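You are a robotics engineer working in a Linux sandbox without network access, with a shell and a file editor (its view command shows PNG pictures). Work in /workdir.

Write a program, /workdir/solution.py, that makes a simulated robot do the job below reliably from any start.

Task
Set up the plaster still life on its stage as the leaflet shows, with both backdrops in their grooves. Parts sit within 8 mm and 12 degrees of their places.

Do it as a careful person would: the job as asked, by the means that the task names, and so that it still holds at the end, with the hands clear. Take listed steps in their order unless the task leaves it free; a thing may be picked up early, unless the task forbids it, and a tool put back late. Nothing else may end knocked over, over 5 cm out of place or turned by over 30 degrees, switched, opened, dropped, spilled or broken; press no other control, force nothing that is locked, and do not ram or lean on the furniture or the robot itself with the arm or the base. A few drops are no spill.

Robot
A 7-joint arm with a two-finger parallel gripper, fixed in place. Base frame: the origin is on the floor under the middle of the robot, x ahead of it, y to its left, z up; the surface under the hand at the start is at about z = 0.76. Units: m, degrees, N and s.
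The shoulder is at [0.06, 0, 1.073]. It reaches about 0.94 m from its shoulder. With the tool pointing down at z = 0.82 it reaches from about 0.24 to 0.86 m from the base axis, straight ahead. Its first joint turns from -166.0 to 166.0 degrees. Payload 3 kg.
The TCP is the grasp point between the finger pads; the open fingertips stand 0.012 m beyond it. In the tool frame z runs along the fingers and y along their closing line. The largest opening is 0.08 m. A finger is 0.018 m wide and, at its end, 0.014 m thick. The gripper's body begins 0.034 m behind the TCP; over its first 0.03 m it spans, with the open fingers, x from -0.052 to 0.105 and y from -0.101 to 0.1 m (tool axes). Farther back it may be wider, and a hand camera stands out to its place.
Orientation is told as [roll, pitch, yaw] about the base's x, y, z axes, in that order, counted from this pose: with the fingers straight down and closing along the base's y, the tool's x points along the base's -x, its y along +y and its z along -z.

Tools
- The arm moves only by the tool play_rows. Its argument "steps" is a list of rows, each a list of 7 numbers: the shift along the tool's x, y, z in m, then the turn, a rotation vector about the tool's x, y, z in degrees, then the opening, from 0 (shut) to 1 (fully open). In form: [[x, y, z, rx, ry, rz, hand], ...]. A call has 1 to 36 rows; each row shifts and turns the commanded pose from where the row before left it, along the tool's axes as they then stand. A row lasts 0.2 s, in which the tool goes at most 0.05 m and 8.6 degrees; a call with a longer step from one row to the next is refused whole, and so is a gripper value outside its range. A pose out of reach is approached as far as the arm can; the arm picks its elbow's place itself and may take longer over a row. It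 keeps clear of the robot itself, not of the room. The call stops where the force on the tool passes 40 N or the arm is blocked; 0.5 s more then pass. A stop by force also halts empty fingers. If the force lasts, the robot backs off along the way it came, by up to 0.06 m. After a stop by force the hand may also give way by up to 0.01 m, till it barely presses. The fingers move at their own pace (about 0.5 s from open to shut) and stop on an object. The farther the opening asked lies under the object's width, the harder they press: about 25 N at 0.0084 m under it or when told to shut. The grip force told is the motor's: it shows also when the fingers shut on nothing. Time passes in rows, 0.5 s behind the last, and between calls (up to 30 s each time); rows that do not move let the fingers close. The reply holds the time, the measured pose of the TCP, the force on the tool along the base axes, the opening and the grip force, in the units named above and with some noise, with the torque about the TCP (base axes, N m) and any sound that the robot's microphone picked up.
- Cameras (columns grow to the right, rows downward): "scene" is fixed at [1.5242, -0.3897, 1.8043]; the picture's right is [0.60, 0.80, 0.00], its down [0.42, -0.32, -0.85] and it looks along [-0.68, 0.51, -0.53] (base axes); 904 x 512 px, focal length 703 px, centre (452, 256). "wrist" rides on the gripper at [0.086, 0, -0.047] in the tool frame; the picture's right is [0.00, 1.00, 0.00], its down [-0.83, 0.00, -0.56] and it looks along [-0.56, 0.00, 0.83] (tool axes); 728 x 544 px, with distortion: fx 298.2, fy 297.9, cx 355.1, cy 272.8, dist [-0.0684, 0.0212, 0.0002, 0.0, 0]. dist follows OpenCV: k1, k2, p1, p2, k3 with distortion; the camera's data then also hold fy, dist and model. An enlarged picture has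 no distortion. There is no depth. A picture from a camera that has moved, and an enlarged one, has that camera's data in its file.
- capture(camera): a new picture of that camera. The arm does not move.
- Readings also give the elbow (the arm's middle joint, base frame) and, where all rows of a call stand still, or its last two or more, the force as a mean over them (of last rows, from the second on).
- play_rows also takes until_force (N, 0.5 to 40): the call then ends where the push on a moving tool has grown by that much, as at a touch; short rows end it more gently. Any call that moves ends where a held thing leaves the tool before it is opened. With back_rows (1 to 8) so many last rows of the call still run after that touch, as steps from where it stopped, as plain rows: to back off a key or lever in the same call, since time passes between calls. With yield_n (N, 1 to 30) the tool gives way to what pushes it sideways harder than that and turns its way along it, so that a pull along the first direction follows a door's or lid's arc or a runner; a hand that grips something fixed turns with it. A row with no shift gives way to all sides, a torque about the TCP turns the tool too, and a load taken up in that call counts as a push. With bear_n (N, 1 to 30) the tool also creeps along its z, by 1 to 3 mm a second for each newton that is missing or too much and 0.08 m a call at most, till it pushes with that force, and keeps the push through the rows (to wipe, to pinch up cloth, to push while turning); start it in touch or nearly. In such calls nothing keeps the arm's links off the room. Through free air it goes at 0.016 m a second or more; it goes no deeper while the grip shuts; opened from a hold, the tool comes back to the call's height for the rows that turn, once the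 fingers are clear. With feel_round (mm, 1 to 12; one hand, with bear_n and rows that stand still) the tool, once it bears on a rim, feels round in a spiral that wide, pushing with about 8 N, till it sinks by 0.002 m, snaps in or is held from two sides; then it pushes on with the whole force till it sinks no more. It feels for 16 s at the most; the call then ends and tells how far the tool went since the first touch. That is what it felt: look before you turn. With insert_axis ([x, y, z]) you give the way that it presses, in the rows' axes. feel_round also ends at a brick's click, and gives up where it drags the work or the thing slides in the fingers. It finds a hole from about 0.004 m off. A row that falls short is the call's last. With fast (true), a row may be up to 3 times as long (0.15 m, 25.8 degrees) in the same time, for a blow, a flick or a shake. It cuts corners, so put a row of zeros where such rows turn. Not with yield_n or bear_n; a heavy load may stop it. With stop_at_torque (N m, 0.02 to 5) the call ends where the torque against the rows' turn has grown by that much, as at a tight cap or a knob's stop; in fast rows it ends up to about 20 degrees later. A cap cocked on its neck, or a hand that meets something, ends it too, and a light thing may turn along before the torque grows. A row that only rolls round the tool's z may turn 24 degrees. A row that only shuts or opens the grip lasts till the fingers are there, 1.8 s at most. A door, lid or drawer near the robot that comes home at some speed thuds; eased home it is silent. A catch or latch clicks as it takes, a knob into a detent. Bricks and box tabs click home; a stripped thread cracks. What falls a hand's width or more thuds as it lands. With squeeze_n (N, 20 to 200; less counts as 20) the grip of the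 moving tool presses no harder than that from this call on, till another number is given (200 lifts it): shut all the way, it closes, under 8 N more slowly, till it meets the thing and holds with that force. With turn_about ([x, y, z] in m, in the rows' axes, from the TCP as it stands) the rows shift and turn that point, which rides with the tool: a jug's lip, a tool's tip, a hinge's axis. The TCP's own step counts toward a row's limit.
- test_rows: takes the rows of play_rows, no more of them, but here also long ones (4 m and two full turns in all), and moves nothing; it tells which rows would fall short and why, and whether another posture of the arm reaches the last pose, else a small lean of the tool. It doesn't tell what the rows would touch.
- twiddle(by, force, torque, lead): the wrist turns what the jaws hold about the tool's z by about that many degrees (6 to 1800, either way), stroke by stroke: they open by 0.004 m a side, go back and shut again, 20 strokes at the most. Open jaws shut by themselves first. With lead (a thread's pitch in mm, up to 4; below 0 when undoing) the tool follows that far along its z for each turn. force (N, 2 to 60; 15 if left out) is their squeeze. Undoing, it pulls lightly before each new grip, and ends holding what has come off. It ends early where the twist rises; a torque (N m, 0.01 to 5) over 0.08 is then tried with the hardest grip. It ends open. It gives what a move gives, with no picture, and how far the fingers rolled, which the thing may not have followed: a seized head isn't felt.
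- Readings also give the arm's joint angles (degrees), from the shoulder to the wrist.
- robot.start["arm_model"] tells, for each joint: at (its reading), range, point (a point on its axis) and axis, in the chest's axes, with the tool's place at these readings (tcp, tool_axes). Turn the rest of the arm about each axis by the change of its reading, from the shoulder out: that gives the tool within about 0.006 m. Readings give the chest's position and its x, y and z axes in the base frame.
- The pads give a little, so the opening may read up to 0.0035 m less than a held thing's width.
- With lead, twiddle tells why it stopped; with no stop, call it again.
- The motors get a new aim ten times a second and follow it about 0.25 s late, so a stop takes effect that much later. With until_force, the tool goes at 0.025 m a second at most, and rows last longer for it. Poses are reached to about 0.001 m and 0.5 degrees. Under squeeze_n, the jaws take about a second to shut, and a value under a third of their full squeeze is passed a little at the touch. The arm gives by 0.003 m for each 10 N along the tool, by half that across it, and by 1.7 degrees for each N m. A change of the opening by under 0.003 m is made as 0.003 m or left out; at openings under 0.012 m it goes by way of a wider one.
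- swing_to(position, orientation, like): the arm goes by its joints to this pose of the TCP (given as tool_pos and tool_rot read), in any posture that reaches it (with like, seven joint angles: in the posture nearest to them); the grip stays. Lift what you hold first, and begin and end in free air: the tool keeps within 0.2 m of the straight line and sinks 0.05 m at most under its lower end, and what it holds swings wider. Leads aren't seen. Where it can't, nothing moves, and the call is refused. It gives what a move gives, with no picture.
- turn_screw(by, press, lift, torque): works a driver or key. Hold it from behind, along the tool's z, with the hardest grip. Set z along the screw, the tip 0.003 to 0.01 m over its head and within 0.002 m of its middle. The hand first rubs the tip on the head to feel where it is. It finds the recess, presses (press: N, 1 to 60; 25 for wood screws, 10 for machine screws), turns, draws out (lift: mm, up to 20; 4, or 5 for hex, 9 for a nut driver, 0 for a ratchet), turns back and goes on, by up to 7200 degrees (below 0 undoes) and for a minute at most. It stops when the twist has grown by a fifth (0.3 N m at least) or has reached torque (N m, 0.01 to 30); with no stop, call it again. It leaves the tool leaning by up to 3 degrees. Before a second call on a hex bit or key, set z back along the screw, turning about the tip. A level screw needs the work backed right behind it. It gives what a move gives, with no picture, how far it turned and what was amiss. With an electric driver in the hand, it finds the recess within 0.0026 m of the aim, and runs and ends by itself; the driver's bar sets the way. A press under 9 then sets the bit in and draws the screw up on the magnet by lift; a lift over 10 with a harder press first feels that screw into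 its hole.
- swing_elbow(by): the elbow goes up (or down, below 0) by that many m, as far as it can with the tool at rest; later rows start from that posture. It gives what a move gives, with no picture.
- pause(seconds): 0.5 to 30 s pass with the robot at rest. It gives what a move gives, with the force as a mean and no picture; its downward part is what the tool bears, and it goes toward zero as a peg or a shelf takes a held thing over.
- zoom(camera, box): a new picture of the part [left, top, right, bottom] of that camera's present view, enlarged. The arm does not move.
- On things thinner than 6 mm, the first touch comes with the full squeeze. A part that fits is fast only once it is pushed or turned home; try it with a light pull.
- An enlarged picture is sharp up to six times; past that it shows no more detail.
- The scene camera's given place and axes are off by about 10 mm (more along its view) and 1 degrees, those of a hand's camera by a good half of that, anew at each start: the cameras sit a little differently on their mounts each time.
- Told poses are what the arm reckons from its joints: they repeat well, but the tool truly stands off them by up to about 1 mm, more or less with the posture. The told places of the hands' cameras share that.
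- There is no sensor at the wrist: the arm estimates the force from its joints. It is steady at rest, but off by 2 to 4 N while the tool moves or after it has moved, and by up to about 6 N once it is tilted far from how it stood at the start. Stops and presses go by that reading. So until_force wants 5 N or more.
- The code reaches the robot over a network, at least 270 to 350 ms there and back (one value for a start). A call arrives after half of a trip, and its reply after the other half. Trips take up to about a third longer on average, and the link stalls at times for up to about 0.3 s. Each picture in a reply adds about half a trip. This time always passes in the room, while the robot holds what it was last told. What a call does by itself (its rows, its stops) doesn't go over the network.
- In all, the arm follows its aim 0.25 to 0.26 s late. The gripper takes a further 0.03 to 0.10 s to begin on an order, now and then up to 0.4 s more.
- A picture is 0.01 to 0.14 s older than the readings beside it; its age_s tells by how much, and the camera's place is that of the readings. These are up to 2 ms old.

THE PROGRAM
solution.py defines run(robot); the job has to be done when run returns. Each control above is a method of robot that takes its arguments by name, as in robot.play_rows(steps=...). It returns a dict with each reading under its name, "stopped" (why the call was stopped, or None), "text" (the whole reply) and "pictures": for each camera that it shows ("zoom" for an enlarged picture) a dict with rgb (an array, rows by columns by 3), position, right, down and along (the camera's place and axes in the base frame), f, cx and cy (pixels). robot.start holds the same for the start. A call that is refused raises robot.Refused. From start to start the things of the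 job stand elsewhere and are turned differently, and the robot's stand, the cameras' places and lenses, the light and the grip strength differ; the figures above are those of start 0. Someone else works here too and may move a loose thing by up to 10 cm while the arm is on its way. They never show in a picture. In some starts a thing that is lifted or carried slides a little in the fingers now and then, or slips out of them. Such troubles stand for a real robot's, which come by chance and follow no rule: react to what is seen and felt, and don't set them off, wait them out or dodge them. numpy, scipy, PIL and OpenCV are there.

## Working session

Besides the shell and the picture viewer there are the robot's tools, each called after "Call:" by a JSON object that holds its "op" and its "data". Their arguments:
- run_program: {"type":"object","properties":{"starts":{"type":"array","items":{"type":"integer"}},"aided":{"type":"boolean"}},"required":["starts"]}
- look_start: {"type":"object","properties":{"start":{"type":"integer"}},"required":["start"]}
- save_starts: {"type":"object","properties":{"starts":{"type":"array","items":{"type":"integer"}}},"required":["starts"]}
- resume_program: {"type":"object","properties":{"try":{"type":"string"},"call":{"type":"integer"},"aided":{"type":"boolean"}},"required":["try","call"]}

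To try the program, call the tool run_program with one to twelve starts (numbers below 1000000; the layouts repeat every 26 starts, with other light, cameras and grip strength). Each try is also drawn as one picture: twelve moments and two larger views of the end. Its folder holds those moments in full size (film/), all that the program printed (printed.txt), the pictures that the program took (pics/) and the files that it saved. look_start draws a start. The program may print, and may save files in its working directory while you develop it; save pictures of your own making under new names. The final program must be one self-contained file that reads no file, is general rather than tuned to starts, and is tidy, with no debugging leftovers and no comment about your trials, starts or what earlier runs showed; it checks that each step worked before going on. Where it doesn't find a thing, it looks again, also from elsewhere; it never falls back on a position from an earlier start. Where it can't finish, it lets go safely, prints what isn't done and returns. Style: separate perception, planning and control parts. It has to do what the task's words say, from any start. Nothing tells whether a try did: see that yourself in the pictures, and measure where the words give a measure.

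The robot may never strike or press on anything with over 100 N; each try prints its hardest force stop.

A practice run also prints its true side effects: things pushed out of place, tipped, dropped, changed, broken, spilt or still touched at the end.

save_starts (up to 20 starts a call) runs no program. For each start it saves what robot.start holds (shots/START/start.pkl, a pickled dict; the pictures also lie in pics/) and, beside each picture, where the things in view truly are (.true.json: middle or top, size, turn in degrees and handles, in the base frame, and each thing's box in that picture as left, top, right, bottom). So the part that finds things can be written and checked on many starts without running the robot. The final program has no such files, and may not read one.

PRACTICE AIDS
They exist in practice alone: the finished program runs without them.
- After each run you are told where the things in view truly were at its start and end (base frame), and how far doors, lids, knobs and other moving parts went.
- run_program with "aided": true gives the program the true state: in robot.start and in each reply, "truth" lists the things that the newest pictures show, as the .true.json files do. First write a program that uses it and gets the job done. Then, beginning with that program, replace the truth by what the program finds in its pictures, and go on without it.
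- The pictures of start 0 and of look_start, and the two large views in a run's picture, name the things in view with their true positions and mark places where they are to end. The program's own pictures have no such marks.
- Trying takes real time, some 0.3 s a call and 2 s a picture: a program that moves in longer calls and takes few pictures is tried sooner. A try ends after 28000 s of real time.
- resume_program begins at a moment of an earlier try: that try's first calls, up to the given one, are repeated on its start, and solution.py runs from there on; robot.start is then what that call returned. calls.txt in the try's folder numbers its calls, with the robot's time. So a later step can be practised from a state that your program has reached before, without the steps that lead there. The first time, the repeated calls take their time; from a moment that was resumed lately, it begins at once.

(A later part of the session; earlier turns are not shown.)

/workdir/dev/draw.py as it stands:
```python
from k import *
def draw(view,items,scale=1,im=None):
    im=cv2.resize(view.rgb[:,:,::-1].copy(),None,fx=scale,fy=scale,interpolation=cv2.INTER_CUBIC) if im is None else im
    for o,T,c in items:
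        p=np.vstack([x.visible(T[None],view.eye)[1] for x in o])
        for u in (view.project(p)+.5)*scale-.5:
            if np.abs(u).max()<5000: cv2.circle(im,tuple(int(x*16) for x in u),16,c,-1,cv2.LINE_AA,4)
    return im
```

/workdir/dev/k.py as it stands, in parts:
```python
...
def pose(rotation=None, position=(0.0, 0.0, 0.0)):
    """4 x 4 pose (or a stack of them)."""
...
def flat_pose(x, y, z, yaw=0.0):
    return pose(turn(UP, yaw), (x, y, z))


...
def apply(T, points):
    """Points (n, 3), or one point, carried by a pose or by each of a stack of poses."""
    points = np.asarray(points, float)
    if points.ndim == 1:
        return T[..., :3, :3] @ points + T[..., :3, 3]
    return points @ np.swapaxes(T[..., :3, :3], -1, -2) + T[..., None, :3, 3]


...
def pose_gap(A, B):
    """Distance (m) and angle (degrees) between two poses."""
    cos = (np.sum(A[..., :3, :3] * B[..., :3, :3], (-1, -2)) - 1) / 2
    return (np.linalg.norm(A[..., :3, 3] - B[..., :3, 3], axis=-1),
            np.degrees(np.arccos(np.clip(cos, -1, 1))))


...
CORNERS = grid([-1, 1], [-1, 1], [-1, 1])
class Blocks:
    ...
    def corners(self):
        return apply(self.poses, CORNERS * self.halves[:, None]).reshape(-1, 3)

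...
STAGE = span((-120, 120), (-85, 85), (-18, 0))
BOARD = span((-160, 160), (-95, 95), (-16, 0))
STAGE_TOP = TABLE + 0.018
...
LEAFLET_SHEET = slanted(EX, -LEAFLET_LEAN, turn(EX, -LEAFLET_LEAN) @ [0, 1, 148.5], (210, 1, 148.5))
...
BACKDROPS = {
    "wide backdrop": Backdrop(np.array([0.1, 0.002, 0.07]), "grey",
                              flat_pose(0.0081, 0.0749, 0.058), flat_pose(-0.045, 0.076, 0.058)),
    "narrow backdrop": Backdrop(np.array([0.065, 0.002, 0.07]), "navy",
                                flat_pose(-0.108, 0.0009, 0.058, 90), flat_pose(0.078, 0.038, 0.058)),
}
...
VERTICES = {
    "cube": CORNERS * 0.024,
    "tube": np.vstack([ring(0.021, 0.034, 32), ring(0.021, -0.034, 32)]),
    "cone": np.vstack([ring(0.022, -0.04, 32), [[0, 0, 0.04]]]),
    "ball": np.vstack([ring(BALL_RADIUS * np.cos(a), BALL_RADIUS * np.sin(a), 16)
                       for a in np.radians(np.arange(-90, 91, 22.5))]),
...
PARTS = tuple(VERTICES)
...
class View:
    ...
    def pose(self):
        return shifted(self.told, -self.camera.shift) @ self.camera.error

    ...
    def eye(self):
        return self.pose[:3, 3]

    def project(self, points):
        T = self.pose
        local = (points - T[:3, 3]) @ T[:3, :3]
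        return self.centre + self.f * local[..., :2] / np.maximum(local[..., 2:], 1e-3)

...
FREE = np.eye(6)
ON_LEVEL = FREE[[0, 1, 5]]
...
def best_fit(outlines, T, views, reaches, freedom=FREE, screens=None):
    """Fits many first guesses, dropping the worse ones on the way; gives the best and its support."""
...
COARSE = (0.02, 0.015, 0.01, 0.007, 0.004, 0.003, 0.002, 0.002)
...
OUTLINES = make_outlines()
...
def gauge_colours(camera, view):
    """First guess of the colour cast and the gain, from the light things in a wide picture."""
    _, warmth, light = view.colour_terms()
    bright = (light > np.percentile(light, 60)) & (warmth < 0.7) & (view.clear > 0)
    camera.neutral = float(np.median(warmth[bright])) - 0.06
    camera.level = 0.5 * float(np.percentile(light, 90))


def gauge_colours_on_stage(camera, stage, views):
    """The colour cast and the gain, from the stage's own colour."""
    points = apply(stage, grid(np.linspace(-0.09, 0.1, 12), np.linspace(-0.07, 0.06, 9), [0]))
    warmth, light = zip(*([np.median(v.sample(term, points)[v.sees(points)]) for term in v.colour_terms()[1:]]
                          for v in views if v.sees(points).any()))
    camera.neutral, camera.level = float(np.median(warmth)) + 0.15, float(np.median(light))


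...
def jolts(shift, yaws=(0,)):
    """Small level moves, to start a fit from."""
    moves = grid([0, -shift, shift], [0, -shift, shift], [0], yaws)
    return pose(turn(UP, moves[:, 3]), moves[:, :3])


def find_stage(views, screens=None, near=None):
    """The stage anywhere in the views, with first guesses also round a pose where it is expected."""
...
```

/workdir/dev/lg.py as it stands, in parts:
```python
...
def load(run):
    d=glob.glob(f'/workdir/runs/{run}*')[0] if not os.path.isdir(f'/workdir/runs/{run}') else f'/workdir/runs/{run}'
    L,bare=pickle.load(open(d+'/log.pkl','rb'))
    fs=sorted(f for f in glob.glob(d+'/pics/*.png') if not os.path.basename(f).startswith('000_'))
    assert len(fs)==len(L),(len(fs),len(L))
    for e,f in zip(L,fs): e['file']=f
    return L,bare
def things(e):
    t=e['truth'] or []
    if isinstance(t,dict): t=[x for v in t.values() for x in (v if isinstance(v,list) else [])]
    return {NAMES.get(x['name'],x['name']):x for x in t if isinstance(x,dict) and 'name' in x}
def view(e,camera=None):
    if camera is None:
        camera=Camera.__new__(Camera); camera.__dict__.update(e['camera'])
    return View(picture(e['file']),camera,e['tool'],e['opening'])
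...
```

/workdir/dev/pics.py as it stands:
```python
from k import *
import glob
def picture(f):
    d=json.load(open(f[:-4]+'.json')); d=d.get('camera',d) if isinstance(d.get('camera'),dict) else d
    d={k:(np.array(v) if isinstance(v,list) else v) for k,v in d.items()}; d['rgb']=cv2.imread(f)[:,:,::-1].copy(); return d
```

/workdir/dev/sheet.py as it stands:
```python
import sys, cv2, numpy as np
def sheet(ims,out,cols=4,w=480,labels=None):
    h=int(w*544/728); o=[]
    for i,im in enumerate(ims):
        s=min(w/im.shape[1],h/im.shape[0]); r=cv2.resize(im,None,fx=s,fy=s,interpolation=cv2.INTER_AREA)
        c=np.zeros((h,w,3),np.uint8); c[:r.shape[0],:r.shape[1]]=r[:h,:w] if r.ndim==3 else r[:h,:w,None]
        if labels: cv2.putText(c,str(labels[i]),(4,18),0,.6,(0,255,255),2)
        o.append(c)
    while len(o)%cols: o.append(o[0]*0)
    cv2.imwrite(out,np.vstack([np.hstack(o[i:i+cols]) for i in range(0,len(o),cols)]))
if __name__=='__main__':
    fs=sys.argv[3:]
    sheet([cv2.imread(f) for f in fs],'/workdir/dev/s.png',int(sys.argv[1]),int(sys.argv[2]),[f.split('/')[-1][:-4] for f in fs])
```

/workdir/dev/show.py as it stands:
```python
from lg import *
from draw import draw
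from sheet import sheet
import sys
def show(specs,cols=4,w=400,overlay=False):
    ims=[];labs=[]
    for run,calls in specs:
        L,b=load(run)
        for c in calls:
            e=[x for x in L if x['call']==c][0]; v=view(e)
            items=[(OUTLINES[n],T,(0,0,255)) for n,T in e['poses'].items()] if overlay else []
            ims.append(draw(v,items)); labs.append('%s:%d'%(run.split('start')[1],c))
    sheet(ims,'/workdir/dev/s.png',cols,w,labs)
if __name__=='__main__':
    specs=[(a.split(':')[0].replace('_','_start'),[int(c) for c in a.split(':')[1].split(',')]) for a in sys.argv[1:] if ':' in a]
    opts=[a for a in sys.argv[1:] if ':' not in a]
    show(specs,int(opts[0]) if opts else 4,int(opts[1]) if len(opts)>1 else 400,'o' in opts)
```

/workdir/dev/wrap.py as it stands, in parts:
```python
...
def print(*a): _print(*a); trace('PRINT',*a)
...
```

View /workdir/dev/s.png

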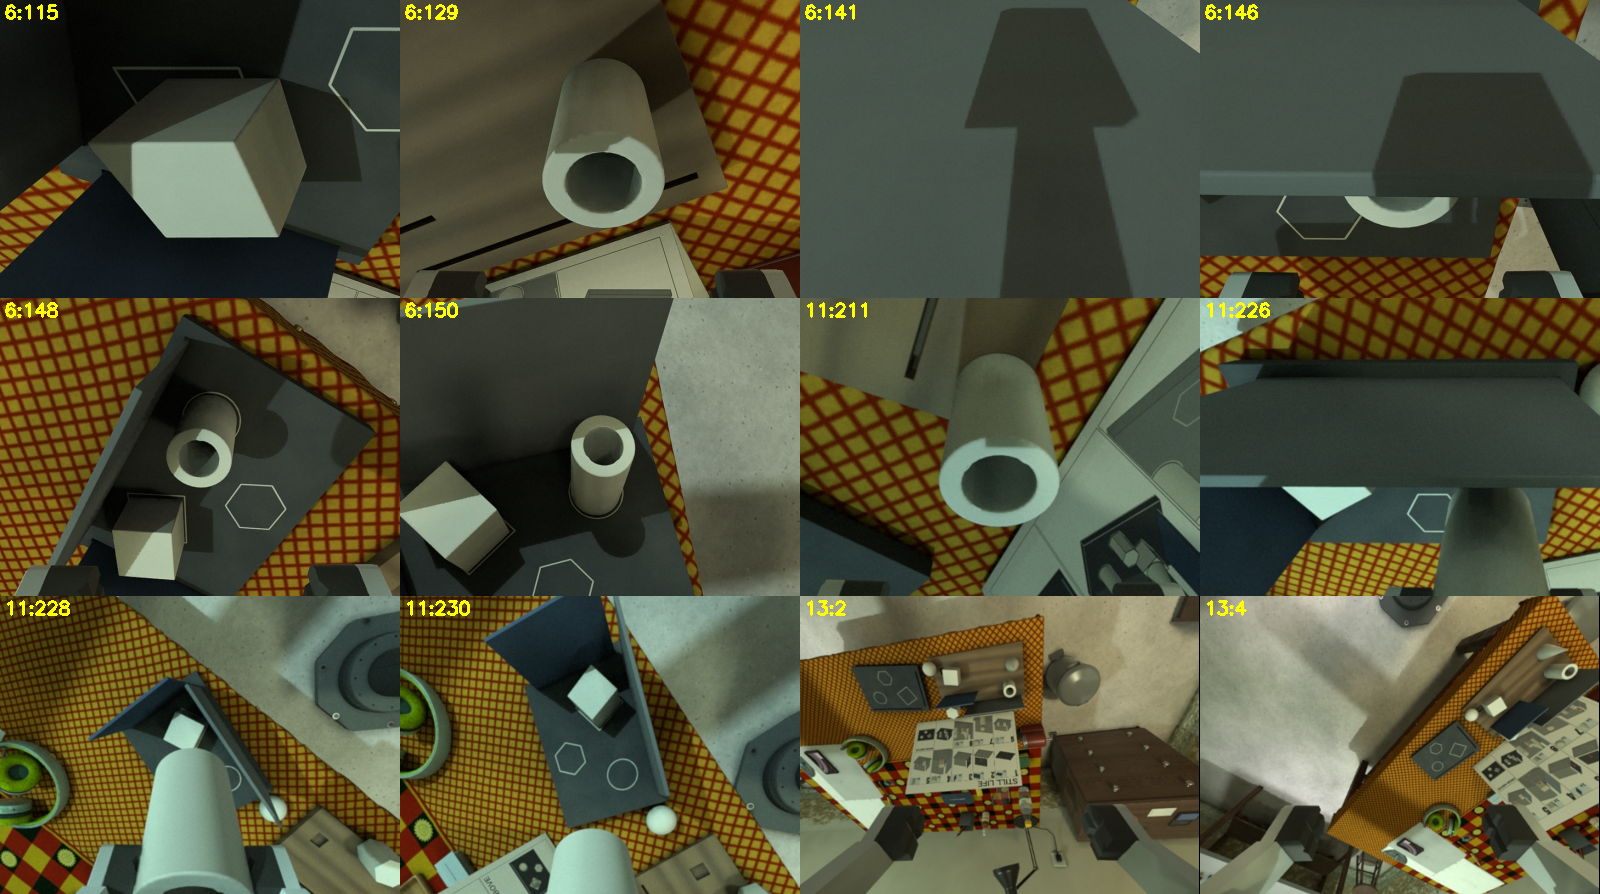

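```bash
cd /workdir/dev; cat > cols.py <<'E'
from lg import *
rng=np.random.default_rng(0)
def surf(V,n):
    h=ConvexHull(V); tri=V[h.simplices]; a=np.linalg.norm(np.cross(tri[:,1]-tri[:,0],tri[:,2]-tri[:,0]),axis=1)
    k=rng.choice(len(a),n,p=a/a.sum()); w=rng.dirichlet([1,1,1],n); return (tri[k]*w[...,None]).sum(1),h.equations[k,:3]
VS={**VERTICES,'stage':STAGE.corners(),'board':BOARD.corners(),**{n:CORNERS*b.half for n,b in BACKDROPS.items()},'leaflet':LEAFLET_SHEET.corners()}
S={n:surf(V,300) for n,V in VS.items()}
out={}
for d in sorted(glob.glob('/workdir/runs/01[23]*')):
    run=os.path.basename(d); L,b=load(run)
    for e in L[8::2]:
        if e['held']: continue
        th=things(e); v=view(e); sm=cv2.GaussianBlur(v.rgb.astype(np.float32),(0,0),.7)
        ok={n:T for n,T in e['poses'].items() if n in th and (n=='leaflet' or np.linalg.norm((T[:3,3]-th[n]['centre'])[:2])<.003)}
        hulls={n:cv2.convexHull(np.clip(v.project(apply(T,VS[n])),-9000,9000).astype(np.float32)) for n,T in ok.items()}
        masks={}
        for n,h in hulls.items():
            m=np.zeros(v.rgb.shape[:2],np.uint8); cv2.fillConvexPoly(m,h.astype(np.int32),1); masks[n]=m
        for n,T in ok.items():
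            m=cv2.erode(masks[n],np.ones((9,9)))*v.clear
            for o in masks:
                if o!=n and not (o in('stage','board','leaflet') and n not in('stage','board','leaflet')): m=m*(1-cv2.dilate(masks[o],np.ones((9,9))))
            if n in('stage','board','leaflet') or n in BACKDROPS:
                for o,t in th.items():
                    if o in PARTS and o not in ok: 
                        c=v.project(np.array(t['centre'])); r=v.f*.05/np.linalg.norm(t['centre']-v.eye); cv2.circle(m,(int(c[0]),int(c[1])),int(r),0,-1)
            if ((apply(T,VS[n])-v.eye)@v.pose[:3,2]).min()<.02: continue
            px=sm[m>0]
            if len(px)>200:
                px=px[rng.choice(len(px),60)]
                out.setdefault((run,'plaster' if n in PARTS else n),[]).append(np.column_stack([px,np.full(60,v.camera.neutral),np.full(60,v.camera.level)]))
pickle.dump({k:np.vstack(v) for k,v in out.items()},open('cols.pkl','wb'))
E
python3 cols.py; cat > colp.py <<'E'
from k import *
from sheet import sheet
D=pickle.load(open('cols.pkl','rb'))
runs=sorted({r for r,_ in D}); ims=[]
C={'plaster':(255,255,255),'board':(0,140,255),'stage':(0,255,0),'wide backdrop':(0,0,255),'narrow backdrop':(255,80,0)}
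for r in runs[:12]:
    im=np.zeros((300,400,3),np.uint8)
    for x in(-.5,0,.5): cv2.line(im,(int(200+x*200),0),(int(200+x*200),300),(70,70,70))
    for y in(.5,1,2): cv2.line(im,(0,int(150-np.log(y)*100)),(400,int(150-np.log(y)*100)),(70,70,70))
    for n in('board','narrow backdrop','wide backdrop','stage','plaster'):
        if (r,n) in D:
            a=D[r,n]; a=a[np.random.permutation(len(a))[:1500]]; w=np.log((a[:,0]+6)/(a[:,2]+6))-a[:,3]; l=np.log(a[:,:3].mean(1)/a[:,4]+1e-3)
            im[np.clip(150-l*100,0,299).astype(int),np.clip(200+w*200,0,399).astype(int)]=C[n]
            nl=a[0,3:]
    cv2.putText(im,'%s n%.2f l%.0f'%(r[9:],*nl),(4,290),0,.5,(0,255,255),1); ims.append(im)
sheet(ims,'s.png',4,400)
E
python3 colp.py
```

```text
(no output)
```

View /workdir/dev/s.png

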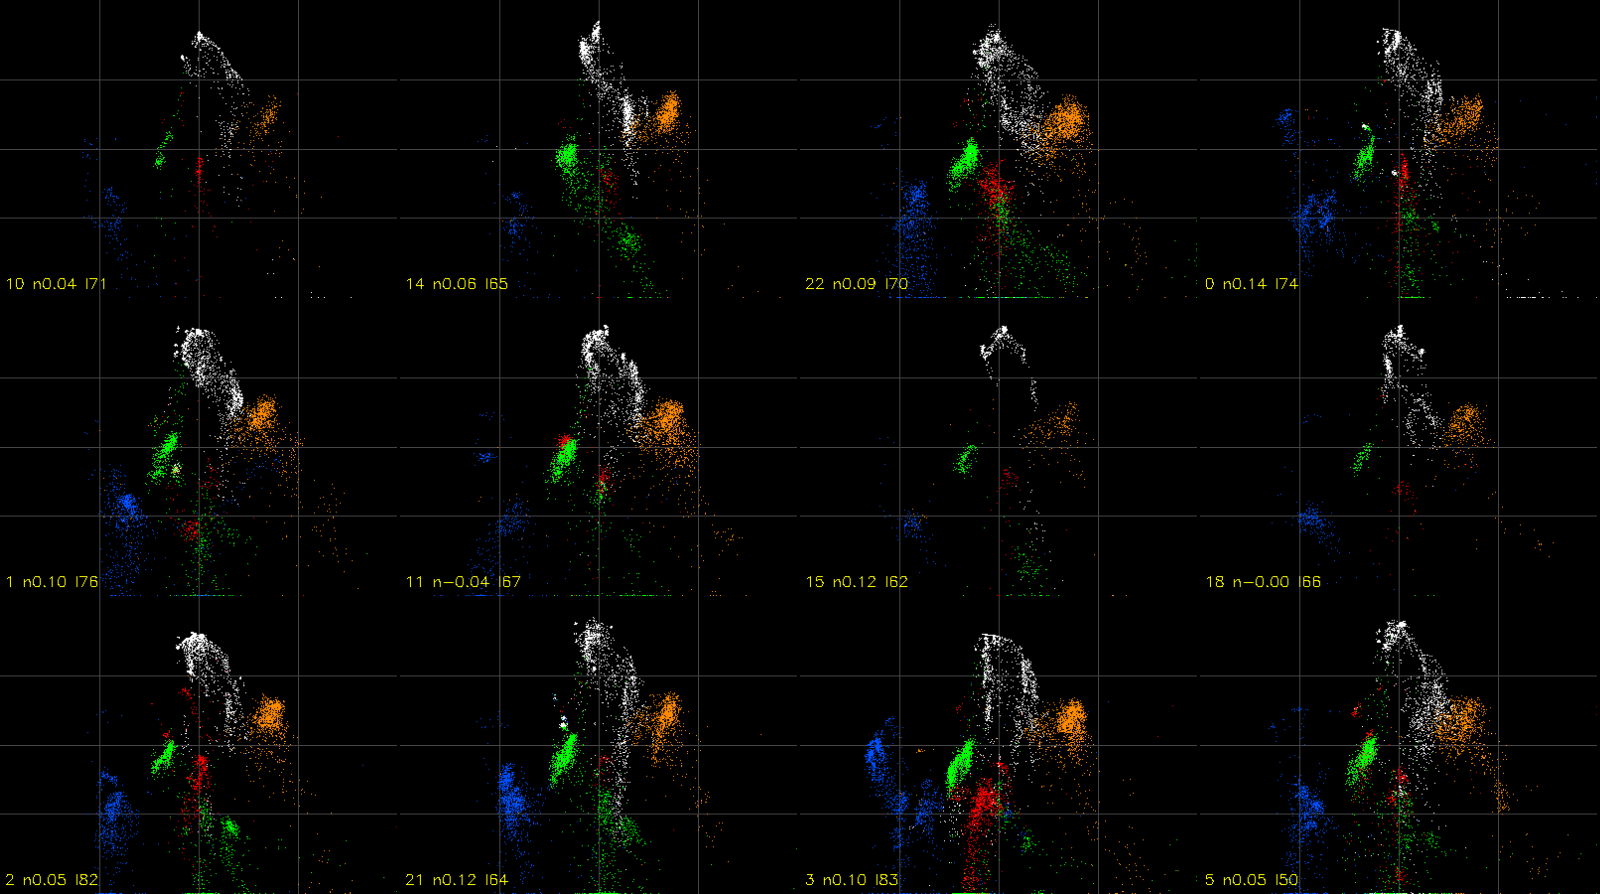

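```bash
cd /workdir/runs; f(){ grep -E "$2" $1/trace.txt | cut -c1-100; }; sed -n '/STEP cone/,$p' 013_start3/trace.txt | grep -vE ' (stage|carry) ' | cut -c1-100 | head -30; echo =====7;  sed -n '/STEP tube/,$p' 013_start7/trace.txt | grep -vE ' (stage|carry|held|PRINT) ' | cut -c1-100 | head -48; echo ====2; sed -n '/STEP cone/,$p' 013_start2/trace.txt | cut -c1-100 | head -7; echo ===18;  sed -n '/STEP cube/,$p' 013_start18/trace.txt | cut -c1-100 | head -17
```

```text
 163  470s STEP cone
 168  483s check cone 0.792 [0.535,-0.572,0.287] 1.27
 168  483s plan True 2.19 [0.,0.,0.014] 0.169 127
 171  496s check cone 0.742 [-0.715,-0.636,0.] 0.839
 176  506s grip cone 0.0191 0.0209 [1.1,-0.9,1.]
 180  517s held cone 0.605 [3.7,-1.1,2.2] 5.4
 183  522s held cone 0.368 [3.3,-0.2,0.9] 6.19
 186  526s held cone 0.315 [-4.5,-3.3,12.2] 6.42
 189  530s held cone 0.35 [-0.3,0.8,-3.] 3.48
 191  536s set down [-0.2,-0.,-2.1] [0.1,-0.7,0.8]
 194  540s check cone 0.125 [-2.6,8.,0.] 0.148
 198  548s check cone 0.465 [-5.1,9.3,3.1] 1.26
 198  548s placed cone (0.011,0.424)
 198  548s STEP cone
 203  558s check cone 0.425 [0.051,0.182,0.092] 0.289
 203  558s plan True 3.43 [0.,0.,0.014] 0.711 61.1
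 206  569s check cone 0.608 [0.397,0.011,0.] 0.358
 211  579s grip cone 0.0191 0.0209 [0.1,0.5,3.4]
 215  585s held cone 0.337 [-1.7,0.4,1.1] 4.44
 218  590s held cone 0.266 [9.3,-2.9,10.] 26.7
 221  595s held cone 0.194 [5.3,-1.3,4.6] 12
 223  601s set down [0.2,0.6,3.7] [-0.8,-0.5,2.3]
 226  606s check cone 0.141 [2.6,2.,0.] 0.0146
 230  615s check cone 0.513 [0.8,1.3,3.5] 0.563
 230  615s placed cone (0.00377,0.519)
 230  615s STEP ball
 235  627s check ball 0.495 [0.639,0.539,-1.095] 0
 235  627s PRINT Setback: there is no way to move the ball.
 236  638s STEP ball
 241  649s check ball 0.499 [-0.075,-0.211,0.022] 0
=====7
 144  382s STEP tube
 149  396s check tube 0.669 [-0.221,-0.49,0.255] 0.69
 149  396s plan False 6.38 [0.,0.,0.027] 4.9 61.4
 152  407s check tube 0.672 [-0.053,-0.017,0.] 0.113
 157  417s grip tube 0.0407 0.042 [0.8,0.4,1.2]
 162  431s STEP tube
 171  453s found tube 0.259 [0.392,0.757,0.802]
 179  475s found tube 0.544 [0.523,0.94,0.794]
 183  486s check tube 0.402 [-6.3,-1.2,1.] 10.7
 183  486s found tube 0.317 [0.465,0.828,0.789]
 191  505s found tube 0.225 [0.533,0.953,0.777]
 199  527s found tube 0.153 [0.392,0.758,0.8]
 207  553s found tube 0.39 [0.515,0.94,0.793]
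 215  574s found tube 0.334 [0.108,0.56,0.809]
 224  600s found tube 0.706 [0.109,0.56,0.809]
 228  612s check tube 0.705 [-0.135,0.43,1.143] 0.846
 228  612s plan True 1.97 [0.,0.,0.018] 30 113
 231  630s check tube 0.651 [0.615,0.272,0.] 0.132
 236  639s grip tube 0.0418 0.042 [-0.2,0.6,0.5]
 245  661s set down [0.539,0.699,1.411] [-3.,-1.4,5.]
 248  666s check tube 0.185 [0.766,0.362,0.] 0.397
 252  675s check tube 0.59 [1.9,0.1,-0.4] 2.41
 252  675s placed tube (0.00199,2.21)
 252  675s STEP cone
 257  686s check cone 0.629 [-0.1,0.3,1.7] 1.08
 257  686s plan True 4.1 [0.,0.,0.014] 20.4 150
 260  703s check cone 0.752 [0.982,0.17,0.] 0.21
 264  711s grip cone 0.0202 0.0209 [-0.8,1.7,0.1]
 276  739s set down [0.7,-0.2,4.7] [-0.5,0.8,0.9]
 279  743s check cone 0.483 [0.4,6.1,0.] 0.108
 279  743s placed cone (0.00607,0)
 279  743s STEP ball
 284  753s check ball 0.776 [-0.912,-0.005,0.016] 0
 284  753s plan True 3.16 [0.,0.,0.006] 0 120
 287  766s check ball 0.515 [0.155,0.035,0.] 0
 292  776s grip ball 0.0429 0.044 [-0.6,0.2,0.1]
 304  815s set down [-0.885,-0.039,-0.382] [-0.4,1.,0.5]
 307  820s check ball 0.67 [-1.2,1.8,0.] 1.71e-06
 307  820s placed ball (0.00216,0)
 307  820s STEP prism
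 312  832s check prism 0.55 [-0.853,0.135,0.128] 0.703
 312  832s plan True 0.864 [0.,0.,0.019] 10.1 126
 315  840s check prism 0.576 [0.445,0.24,0.] 0.213
 320  849s grip prism 0.0414 0.0416 [-0.4,0.2,0.5]
 337  896s set down [-0.3,-0.2,-1.6] [-1.4,-0.1,0.1]
 340  901s check prism 0.717 [-1.7,0.2,0.] 0.065
 340  901s placed prism (0.00167,0.065)
 343  906s real 1.45e+03 cpu 209
====2
 169  469s STEP cone
 174  480s check cone 0.533 [2.6,-5.2,-2.5] 8.17
 174  480s plan True 4.2 [0.,0.,0.014] 8.27 112
 177  495s check cone 0.432 [-0.18,0.286,0.] 0.373
 182  504s grip cone 0 0.0209 [-0.7,1.5,2.]
 183  506s PRINT Setback: the fingers did not close on the cone as expected.
 184  508s STEP cone
===18
 101  351s STEP cube
 106  361s check cube 0.616 [0.254,0.192,-0.694] 0.308
 106  361s plan True 3.74 [-0.001,0.,0.008] 10.1 113
 109  371s check cube 0.387 [-0.177,0.747,0.] 0.162
 112  378s grip cube 0.0478 0.048 [0.7,-0.8,0.7]
 113  382s carry 0.607 9.94 62
 115  386s stage 0.791 [0.057,0.04] 0.0352
 116  386s held cube 0.319 [0.2,3.,0.5] 24.1
 116  386s carry inf 166 0
 116  386s PRINT Setback: the cube can't be set down as it is held.
 116  386s carry inf 166 0
 116  386s PRINT Gave up: the cube can't be set down as it is held.
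 116  386s PRINT Not done: cube, tube, cone, ball, prism.
 116  386s real 759 cpu 148
```

```bash
cd /workdir/dev; grep -n "STOP" ../runs/013_start{3,7}/trace.txt | cut -c1-130; python3 - <<'E'
from lg import *
for run,n,rng in(('013_start7','tube',(150,230)),('013_start3','narrow backdrop',(40,100)),('013_start3','tube',(100,160)),('013_start7','ball',(280,310)),('013_start2','cone',(160,180))):
    L,b=load(run); last=None
    for e in L:
        t=things(e).get(n)
        if t and rng[0]<=e['call']<=rng[1]:
            s=(t['centre'],t['tilt'])
            if s!=last: print(run,e['call'],n,s,e['poses'][n][:3,3].round(3) if n in e['poses'] else '')
            last=s
E
python3 show.py 013_2:172,174,177 013_0:194 013_21:215 013_3:235 013_7:287,295 4 400 o
```

```text
../runs/013_start3/trace.txt:33:  68  229s STOP stopped in row 5: it sank and bears again, or is held from two sides; the commande
../runs/013_start3/trace.txt:44:  98  302s STOP stopped in row 23: the held thing left the tool; the commanded pose is now the mea
../runs/013_start7/trace.txt:45:  97  277s STOP stopped in row 9: the held thing left the tool; the commanded pose is now the meas
../runs/013_start7/trace.txt:77: 161  428s STOP stopped in row 6: the held thing left the tool; the commanded pose is now the meas
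013_start7 152 tube ([0.312, 0.724, 0.796], 55) [0.312 0.724 0.797]
013_start7 160 tube ([0.106, 0.564, 0.897], 0) 
013_start7 165 tube ([0.108, 0.56, 0.81], 0) 
013_start3 49 narrow backdrop ([0.242, 0.656, 0.834], 1) [0.241 0.656 0.834]
013_start3 61 narrow backdrop ([0.411, 0.624, 0.93], 0) 
013_start3 63 narrow backdrop ([0.411, 0.625, 0.861], 0) 
013_start3 74 narrow backdrop ([0.409, 0.625, 0.836], 1) [0.411 0.625 0.836]
013_start3 102 tube ([-0.044, 0.664, 0.78], 90) [-0.044  0.664  0.781]
013_start3 150 tube ([0.575, 0.681, 0.972], 0) 
013_start3 151 tube ([0.575, 0.681, 0.973], 0) 
013_start3 153 tube ([0.573, 0.681, 0.836], 0) 
013_start3 159 tube ([0.574, 0.681, 0.812], 0) [0.574 0.682 0.812]
013_start7 282 ball ([0.274, 0.54, 0.798], 0) [0.274 0.54  0.798]
013_start7 295 ball ([0.599, 0.655, 0.957], 49) 
013_start7 298 ball ([0.598, 0.662, 0.89], 37) 
013_start7 301 ball ([0.593, 0.657, 0.896], 19) 
013_start7 307 ball ([0.597, 0.663, 0.864], 4) [0.599 0.661 0.864]
013_start2 160 cone ([-0.049, 0.67, 0.816], 0) [0.096 0.604 0.834]Traceback (most recent call last):
  File "/workdir/dev/show.py", line 17, in <module>
    show(specs,int(opts[0]) if opts else 4,int(opts[1]) if len(opts)>1 else 400,'o' in opts)
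    ~~~~^^^^^^^^^^^^^^^^^^^^^^^^^^^^^^^^^^^^^^^^^^^^^^^^^^^^^^^^^^^^^^^^^^^^^^^^^^^^^^^^^^^^
  File "/workdir/dev/show.py", line 10, in show
    e=[x for x in L if x['call']==c][0]; v=view(e)
      ~~~~~~~~~~~~~~~~~~~~~~~~~~~~~~^^^
IndexError: list index out of range
```

```bash
cd /workdir/dev; sed -i "s/e=\[x for x in L if x\['call'\]==c\]\[0\]/e=min(L,key=lambda x:abs(x['call']-c))/" show.py; python3 show.py 013_2:172,174,177 013_0:196 013_21:215 013_3:235 013_7:287,295 4 400 o;  python3 - <<'E'
from lg import *
for run,n,rng in(('013_start7','cube',(70,125)),('013_start3','cube',(70,125)),('013_start6','cube',(70,90))):
    L,b=load(run); last=None
    for e in L:
        t=things(e).get(n)
        if t and rng[0]<=e['call']<=rng[1]:
            s=(t['centre'],t['tilt'])
            if s!=last: print(run,e['call'],n,s,e['poses'][n][:3,3].round(3) if n in e['poses'] else '')
            last=s
E
sed -n '/STEP cone/,$p' ../runs/013_start0/trace.txt | head -3; grep -B3 -A1 "no free" ../runs/013_start0/trace.txt | cut -c1-100 | head -20
```

```text
013_start7 72 cube ([0.059, 0.631, 0.8], 0) [0.059 0.631 0.799]
013_start7 77 cube ([0.106, 0.6, 0.8], 0) [0.058 0.631 0.8  ]
013_start7 101 cube ([0.108, 0.6, 0.8], 0) 
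013_start7 122 cube ([0.538, 0.576, 0.964], 0) 
013_start7 125 cube ([0.539, 0.576, 0.827], 1) 
013_start3 74 cube ([0.117, 0.575, 0.8], 0) [0.117 0.575 0.8  ]
013_start3 102 cube ([0.515, 0.6, 0.802], 0) 
013_start6 73 cube ([0.4, 0.328, 0.8], 0) [0.401 0.327 0.799]
013_start6 78 cube ([0.34, 0.342, 0.8], 0) [0.402 0.328 0.799]
 229  675s STEP cone
 234  688s check cone 0.595 [-2.2,-0.3,2.] 5.03
 234  688s PRINT Setback: there is no way to move the cone.
  27  101s plan 2.54 [0.,0.,0.052] 20
  34  134s grip wide backdrop 0.0038 0.004 [-1.4,1.9,2.8]
  35  138s carry 2.29 20 48.7
  35  138s PRINT Setback: there is no free route.
  35  138s carry 0.25 20 118
--
  47  174s plan 2.54 [0.,0.,0.052] 20
  54  206s grip wide backdrop 0.0038 0.004 [-1.7,2.4,1.9]
  55  210s carry 2.29 20 48.7
  55  210s PRINT Setback: there is no free route.
  55  210s carry 0.25 20 118
--
  75  265s plan 2.54 [0.,0.,0.052] 20
  82  295s grip wide backdrop 0.0038 0.004 [-1.3,2.8,2.6]
  83  298s carry 2.29 20 48.7
  83  298s PRINT Setback: there is no free route.
  83  298s carry 0.25 20 118
```

View /workdir/dev/s.png

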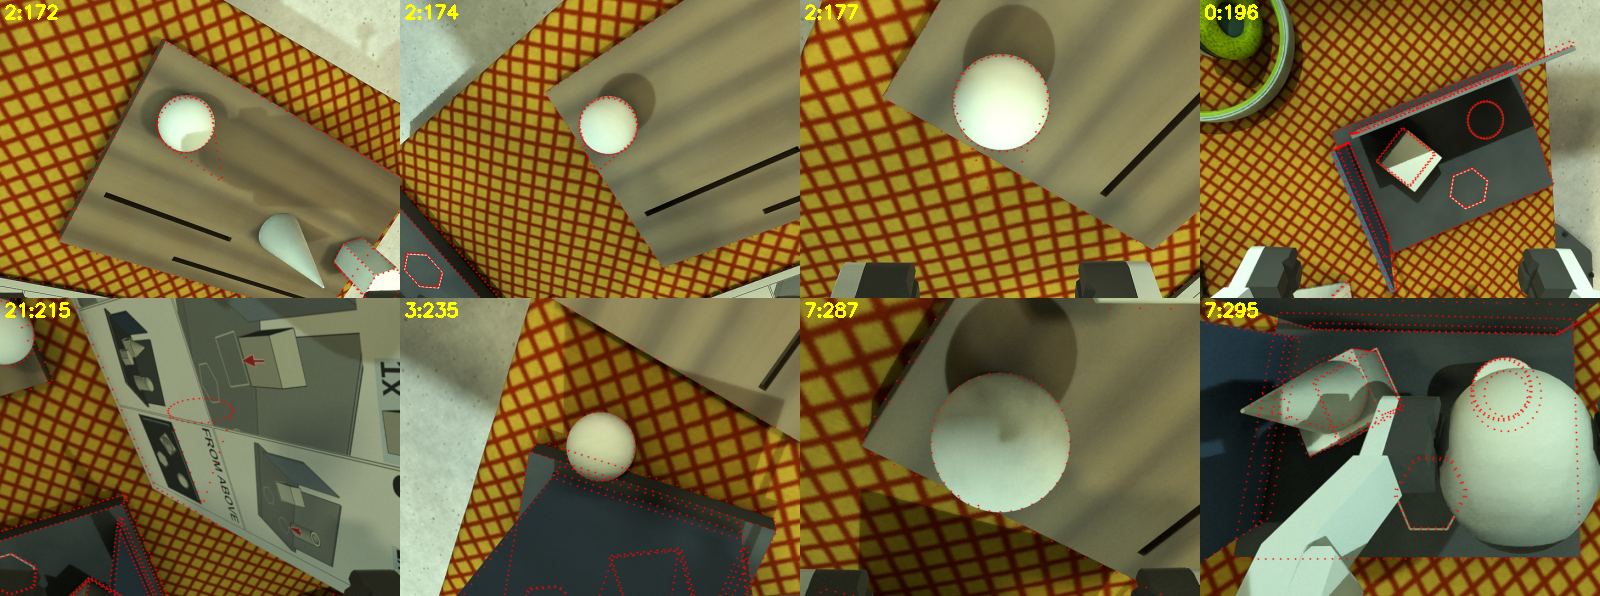

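```bash
cd /workdir/dev; cat > t13.py <<'E'
from lg import *
import sys
for d in sorted(glob.glob('/workdir/runs/01[23]*')):
    run=os.path.basename(d); L,b=load(run)
    vs=[view(e) for e in L[:2]]; cam=vs[0].camera; vs[1].camera=cam; cam.error=np.eye(4)
    gauge_colours(cam,vs[0]); n0,l0=cam.neutral,cam.level
    th={**things(L[1]),**things(L[0])}; t=th['stage']; T0=flat_pose(*t['centre'][:2],STAGE_TOP,t['yaw'])
    T,s=find_stage(vs)
    T2,s2=best_fit(OUTLINES['stage'],T0@jolts(.01),vs,COARSE,ON_LEVEL)
    gauge_colours_on_stage(cam,T2,vs)
    print(run,'guess %.2f %.0f true %.2f %.0f'%(n0,l0,cam.neutral,cam.level),'found %.2f'%s,np.round(pose_gap(T,T0),3),'at truth %.2f'%s2,np.round(pose_gap(T2,T0),3), 'per view',[round(best_fit(OUTLINES['stage'],T0@jolts(.014),[v],COARSE,FREE[[0,1,2,5]])[1],2) for v in vs],np.round(L[-1]['camera']['error'][:3,3]*1000,1),np.round(Rotation.from_matrix(L[-1]['camera']['error'][:3,:3]).as_rotvec(degrees=True),2))
E
python3 t13.py
```

```text
012_start10 guess 0.08 69 true 0.03 50 found 0.41 [0.005 0.673] at truth 0.41 [0.005 0.678] per view [np.float64(0.51), np.float64(0.41)] [-1.   2.6 -1.9] [-0.09  0.14  0.3 ]
012_start14 guess 0.09 76 true 0.05 50 found 0.53 [0.004 0.2  ] at truth 0.53 [0.004 0.203] per view [np.float64(0.62), np.float64(0.5)] [-1.4  1.3 -4.5] [-0.03  0.06  0.14]
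012_start22 guess 0.10 72 true 0.10 55 found 0.56 [0.006 0.548] at truth 0.56 [0.006 0.551] per view [np.float64(0.67), np.float64(0.6)] [4.1 0.9 4.4] [ 0.08  0.15 -0.72]
013_start0 guess 0.17 80 true 0.14 59 found 0.41 [0.018 0.335] at truth 0.42 [0.018 0.343] per view [np.float64(0.6), np.float64(0.51)] [ -2.1   1.5 -14.8] [-0.8   0.03 -0.14]
013_start1 guess 0.12 84 true 0.09 60 found 0.40 [0.006 0.264] at truth 0.40 [0.006 0.266] per view [np.float64(0.51), np.float64(0.48)] [-0.2 -2.5 -3.7] [0.14 0.21 0.57]
013_start11 guess 0.02 63 true -0.04 49 found 0.51 [0.013 0.018] at truth 0.51 [0.013 0.026] per view [np.float64(0.0), np.float64(0.52)] [-2.3 -3.4  1.4] [ 0.38 -0.49 -0.27]
013_start13 guess 0.21 74 true 0.17 57 found 0.32 [0.008 0.446] at truth 0.32 [0.008 0.44 ] per view [np.float64(0.55), np.float64(0.49)] [0. 0. 0.] [0. 0. 0.]
013_start15 guess 0.18 67 true 0.13 48 found 0.69 [0.011 0.021] at truth 0.69 [0.011 0.02 ] per view [np.float64(0.0), np.float64(0.7)] [-4.4 -0.3  9.7] [-0.11  0.57 -0.19]
013_start18 guess 0.02 63 true -0.01 48 found 0.45 [0.003 0.262] at truth 0.45 [0.003 0.3  ] per view [np.float64(0.57), np.float64(0.57)] [-6.6 -5.4  2.5] [-0.54  0.38 -0.36]
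013_start2 guess 0.06 83 true 0.05 61 found 0.54 [0.004 0.126] at truth 0.54 [0.004 0.121] per view [np.float64(0.59), np.float64(0.66)] [ 2.  -3.   6.2] [ 0.07 -0.09  0.03]
013_start21 guess 0.15 66 true 0.11 47 found 0.50 [0.01  0.075] at truth 0.50 [0.01  0.062] per view [np.float64(0.57), np.float64(0.51)] [ 2.8  5.6 -2.7] [-0.08 -0.32  0.05]
013_start3 guess 0.11 73 true 0.08 55 found 0.39 [0.012 0.229] at truth 0.39 [0.012 0.031] per view [np.float64(0.57), np.float64(0.53)] [ 5.9 -2.3 -6.9] [0.37 0.21 0.63]
013_start5 guess 0.09 57 true 0.03 37 found 0.49 [0.005 0.512] at truth 0.49 [0.005 0.509] per view [np.float64(0.6), np.float64(0.54)] [ 2.3 -0.7 -6.4] [-0.38 -0.43 -0.06]
013_start6 guess 0.18 66 true 0.12 45 found 0.64 [0.009 0.435] at truth 0.64 [0.009 0.454] per view [np.float64(0.0), np.float64(0.63)] [1.1 5.2 5.7] [-0.01  0.06  0.27]
013_start7 guess 0.11 75 true 0.07 57 found 0.55 [0.002 0.316] at truth 0.55 [0.002 0.317] per view [np.float64(0.58), np.float64(0.5)] [-2.7  2.1  1.8] [ 0.12  0.14 -0.02]
```

```bash
cd /workdir/dev; cat > colp2.py <<'E'
from k import *
from sheet import sheet
D=pickle.load(open('cols.pkl','rb'))
runs=sorted({r for r,_ in D}); ims=[]
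C={'plaster':(255,255,255),'board':(0,140,255),'stage':(0,255,0),'wide backdrop':(0,0,255),'narrow backdrop':(255,80,0)}
for r in [runs[i] for i in (1,2,3,4,5,8,9,11)]:
    im=np.zeros((300,400,3),np.uint8)
    a=D[r,'stage']; a=a[a[:,:3].mean(1)>.8*a[:,4]]; l=np.log(a[:,:3]+6); g0=np.median(l[:,1]-(l[:,0]+l[:,2])/2)
    for x in(0,.2): cv2.line(im,(int(150+x*500),0),(int(150+x*500),300),(70,70,70))
    cv2.line(im,(0,150),(400,150),(70,70,70))
    for n in('board','wide backdrop','stage','plaster'):
        if (r,n) in D:
            a=D[r,n]; a=a[(a[:,:3].mean(1)<1.7*a[:,4])&(a[:,:3].mean(1)>.55*a[:,4])]; a=a[np.random.permutation(len(a))[:1000]]; l=np.log(a[:,:3]+6); w=l[:,0]-l[:,2]-a[:,3]; g=l[:,1]-(l[:,0]+l[:,2])/2-g0
            im[np.clip(150-g*1000,0,299).astype(int),np.clip(150+w*500,0,399).astype(int)]=C[n]
    cv2.putText(im,r[9:],(4,290),0,.5,(0,255,255),1); ims.append(im)
sheet(ims,'s.png',4,360)
E
python3 colp2.py
```

```text
(no output)
```

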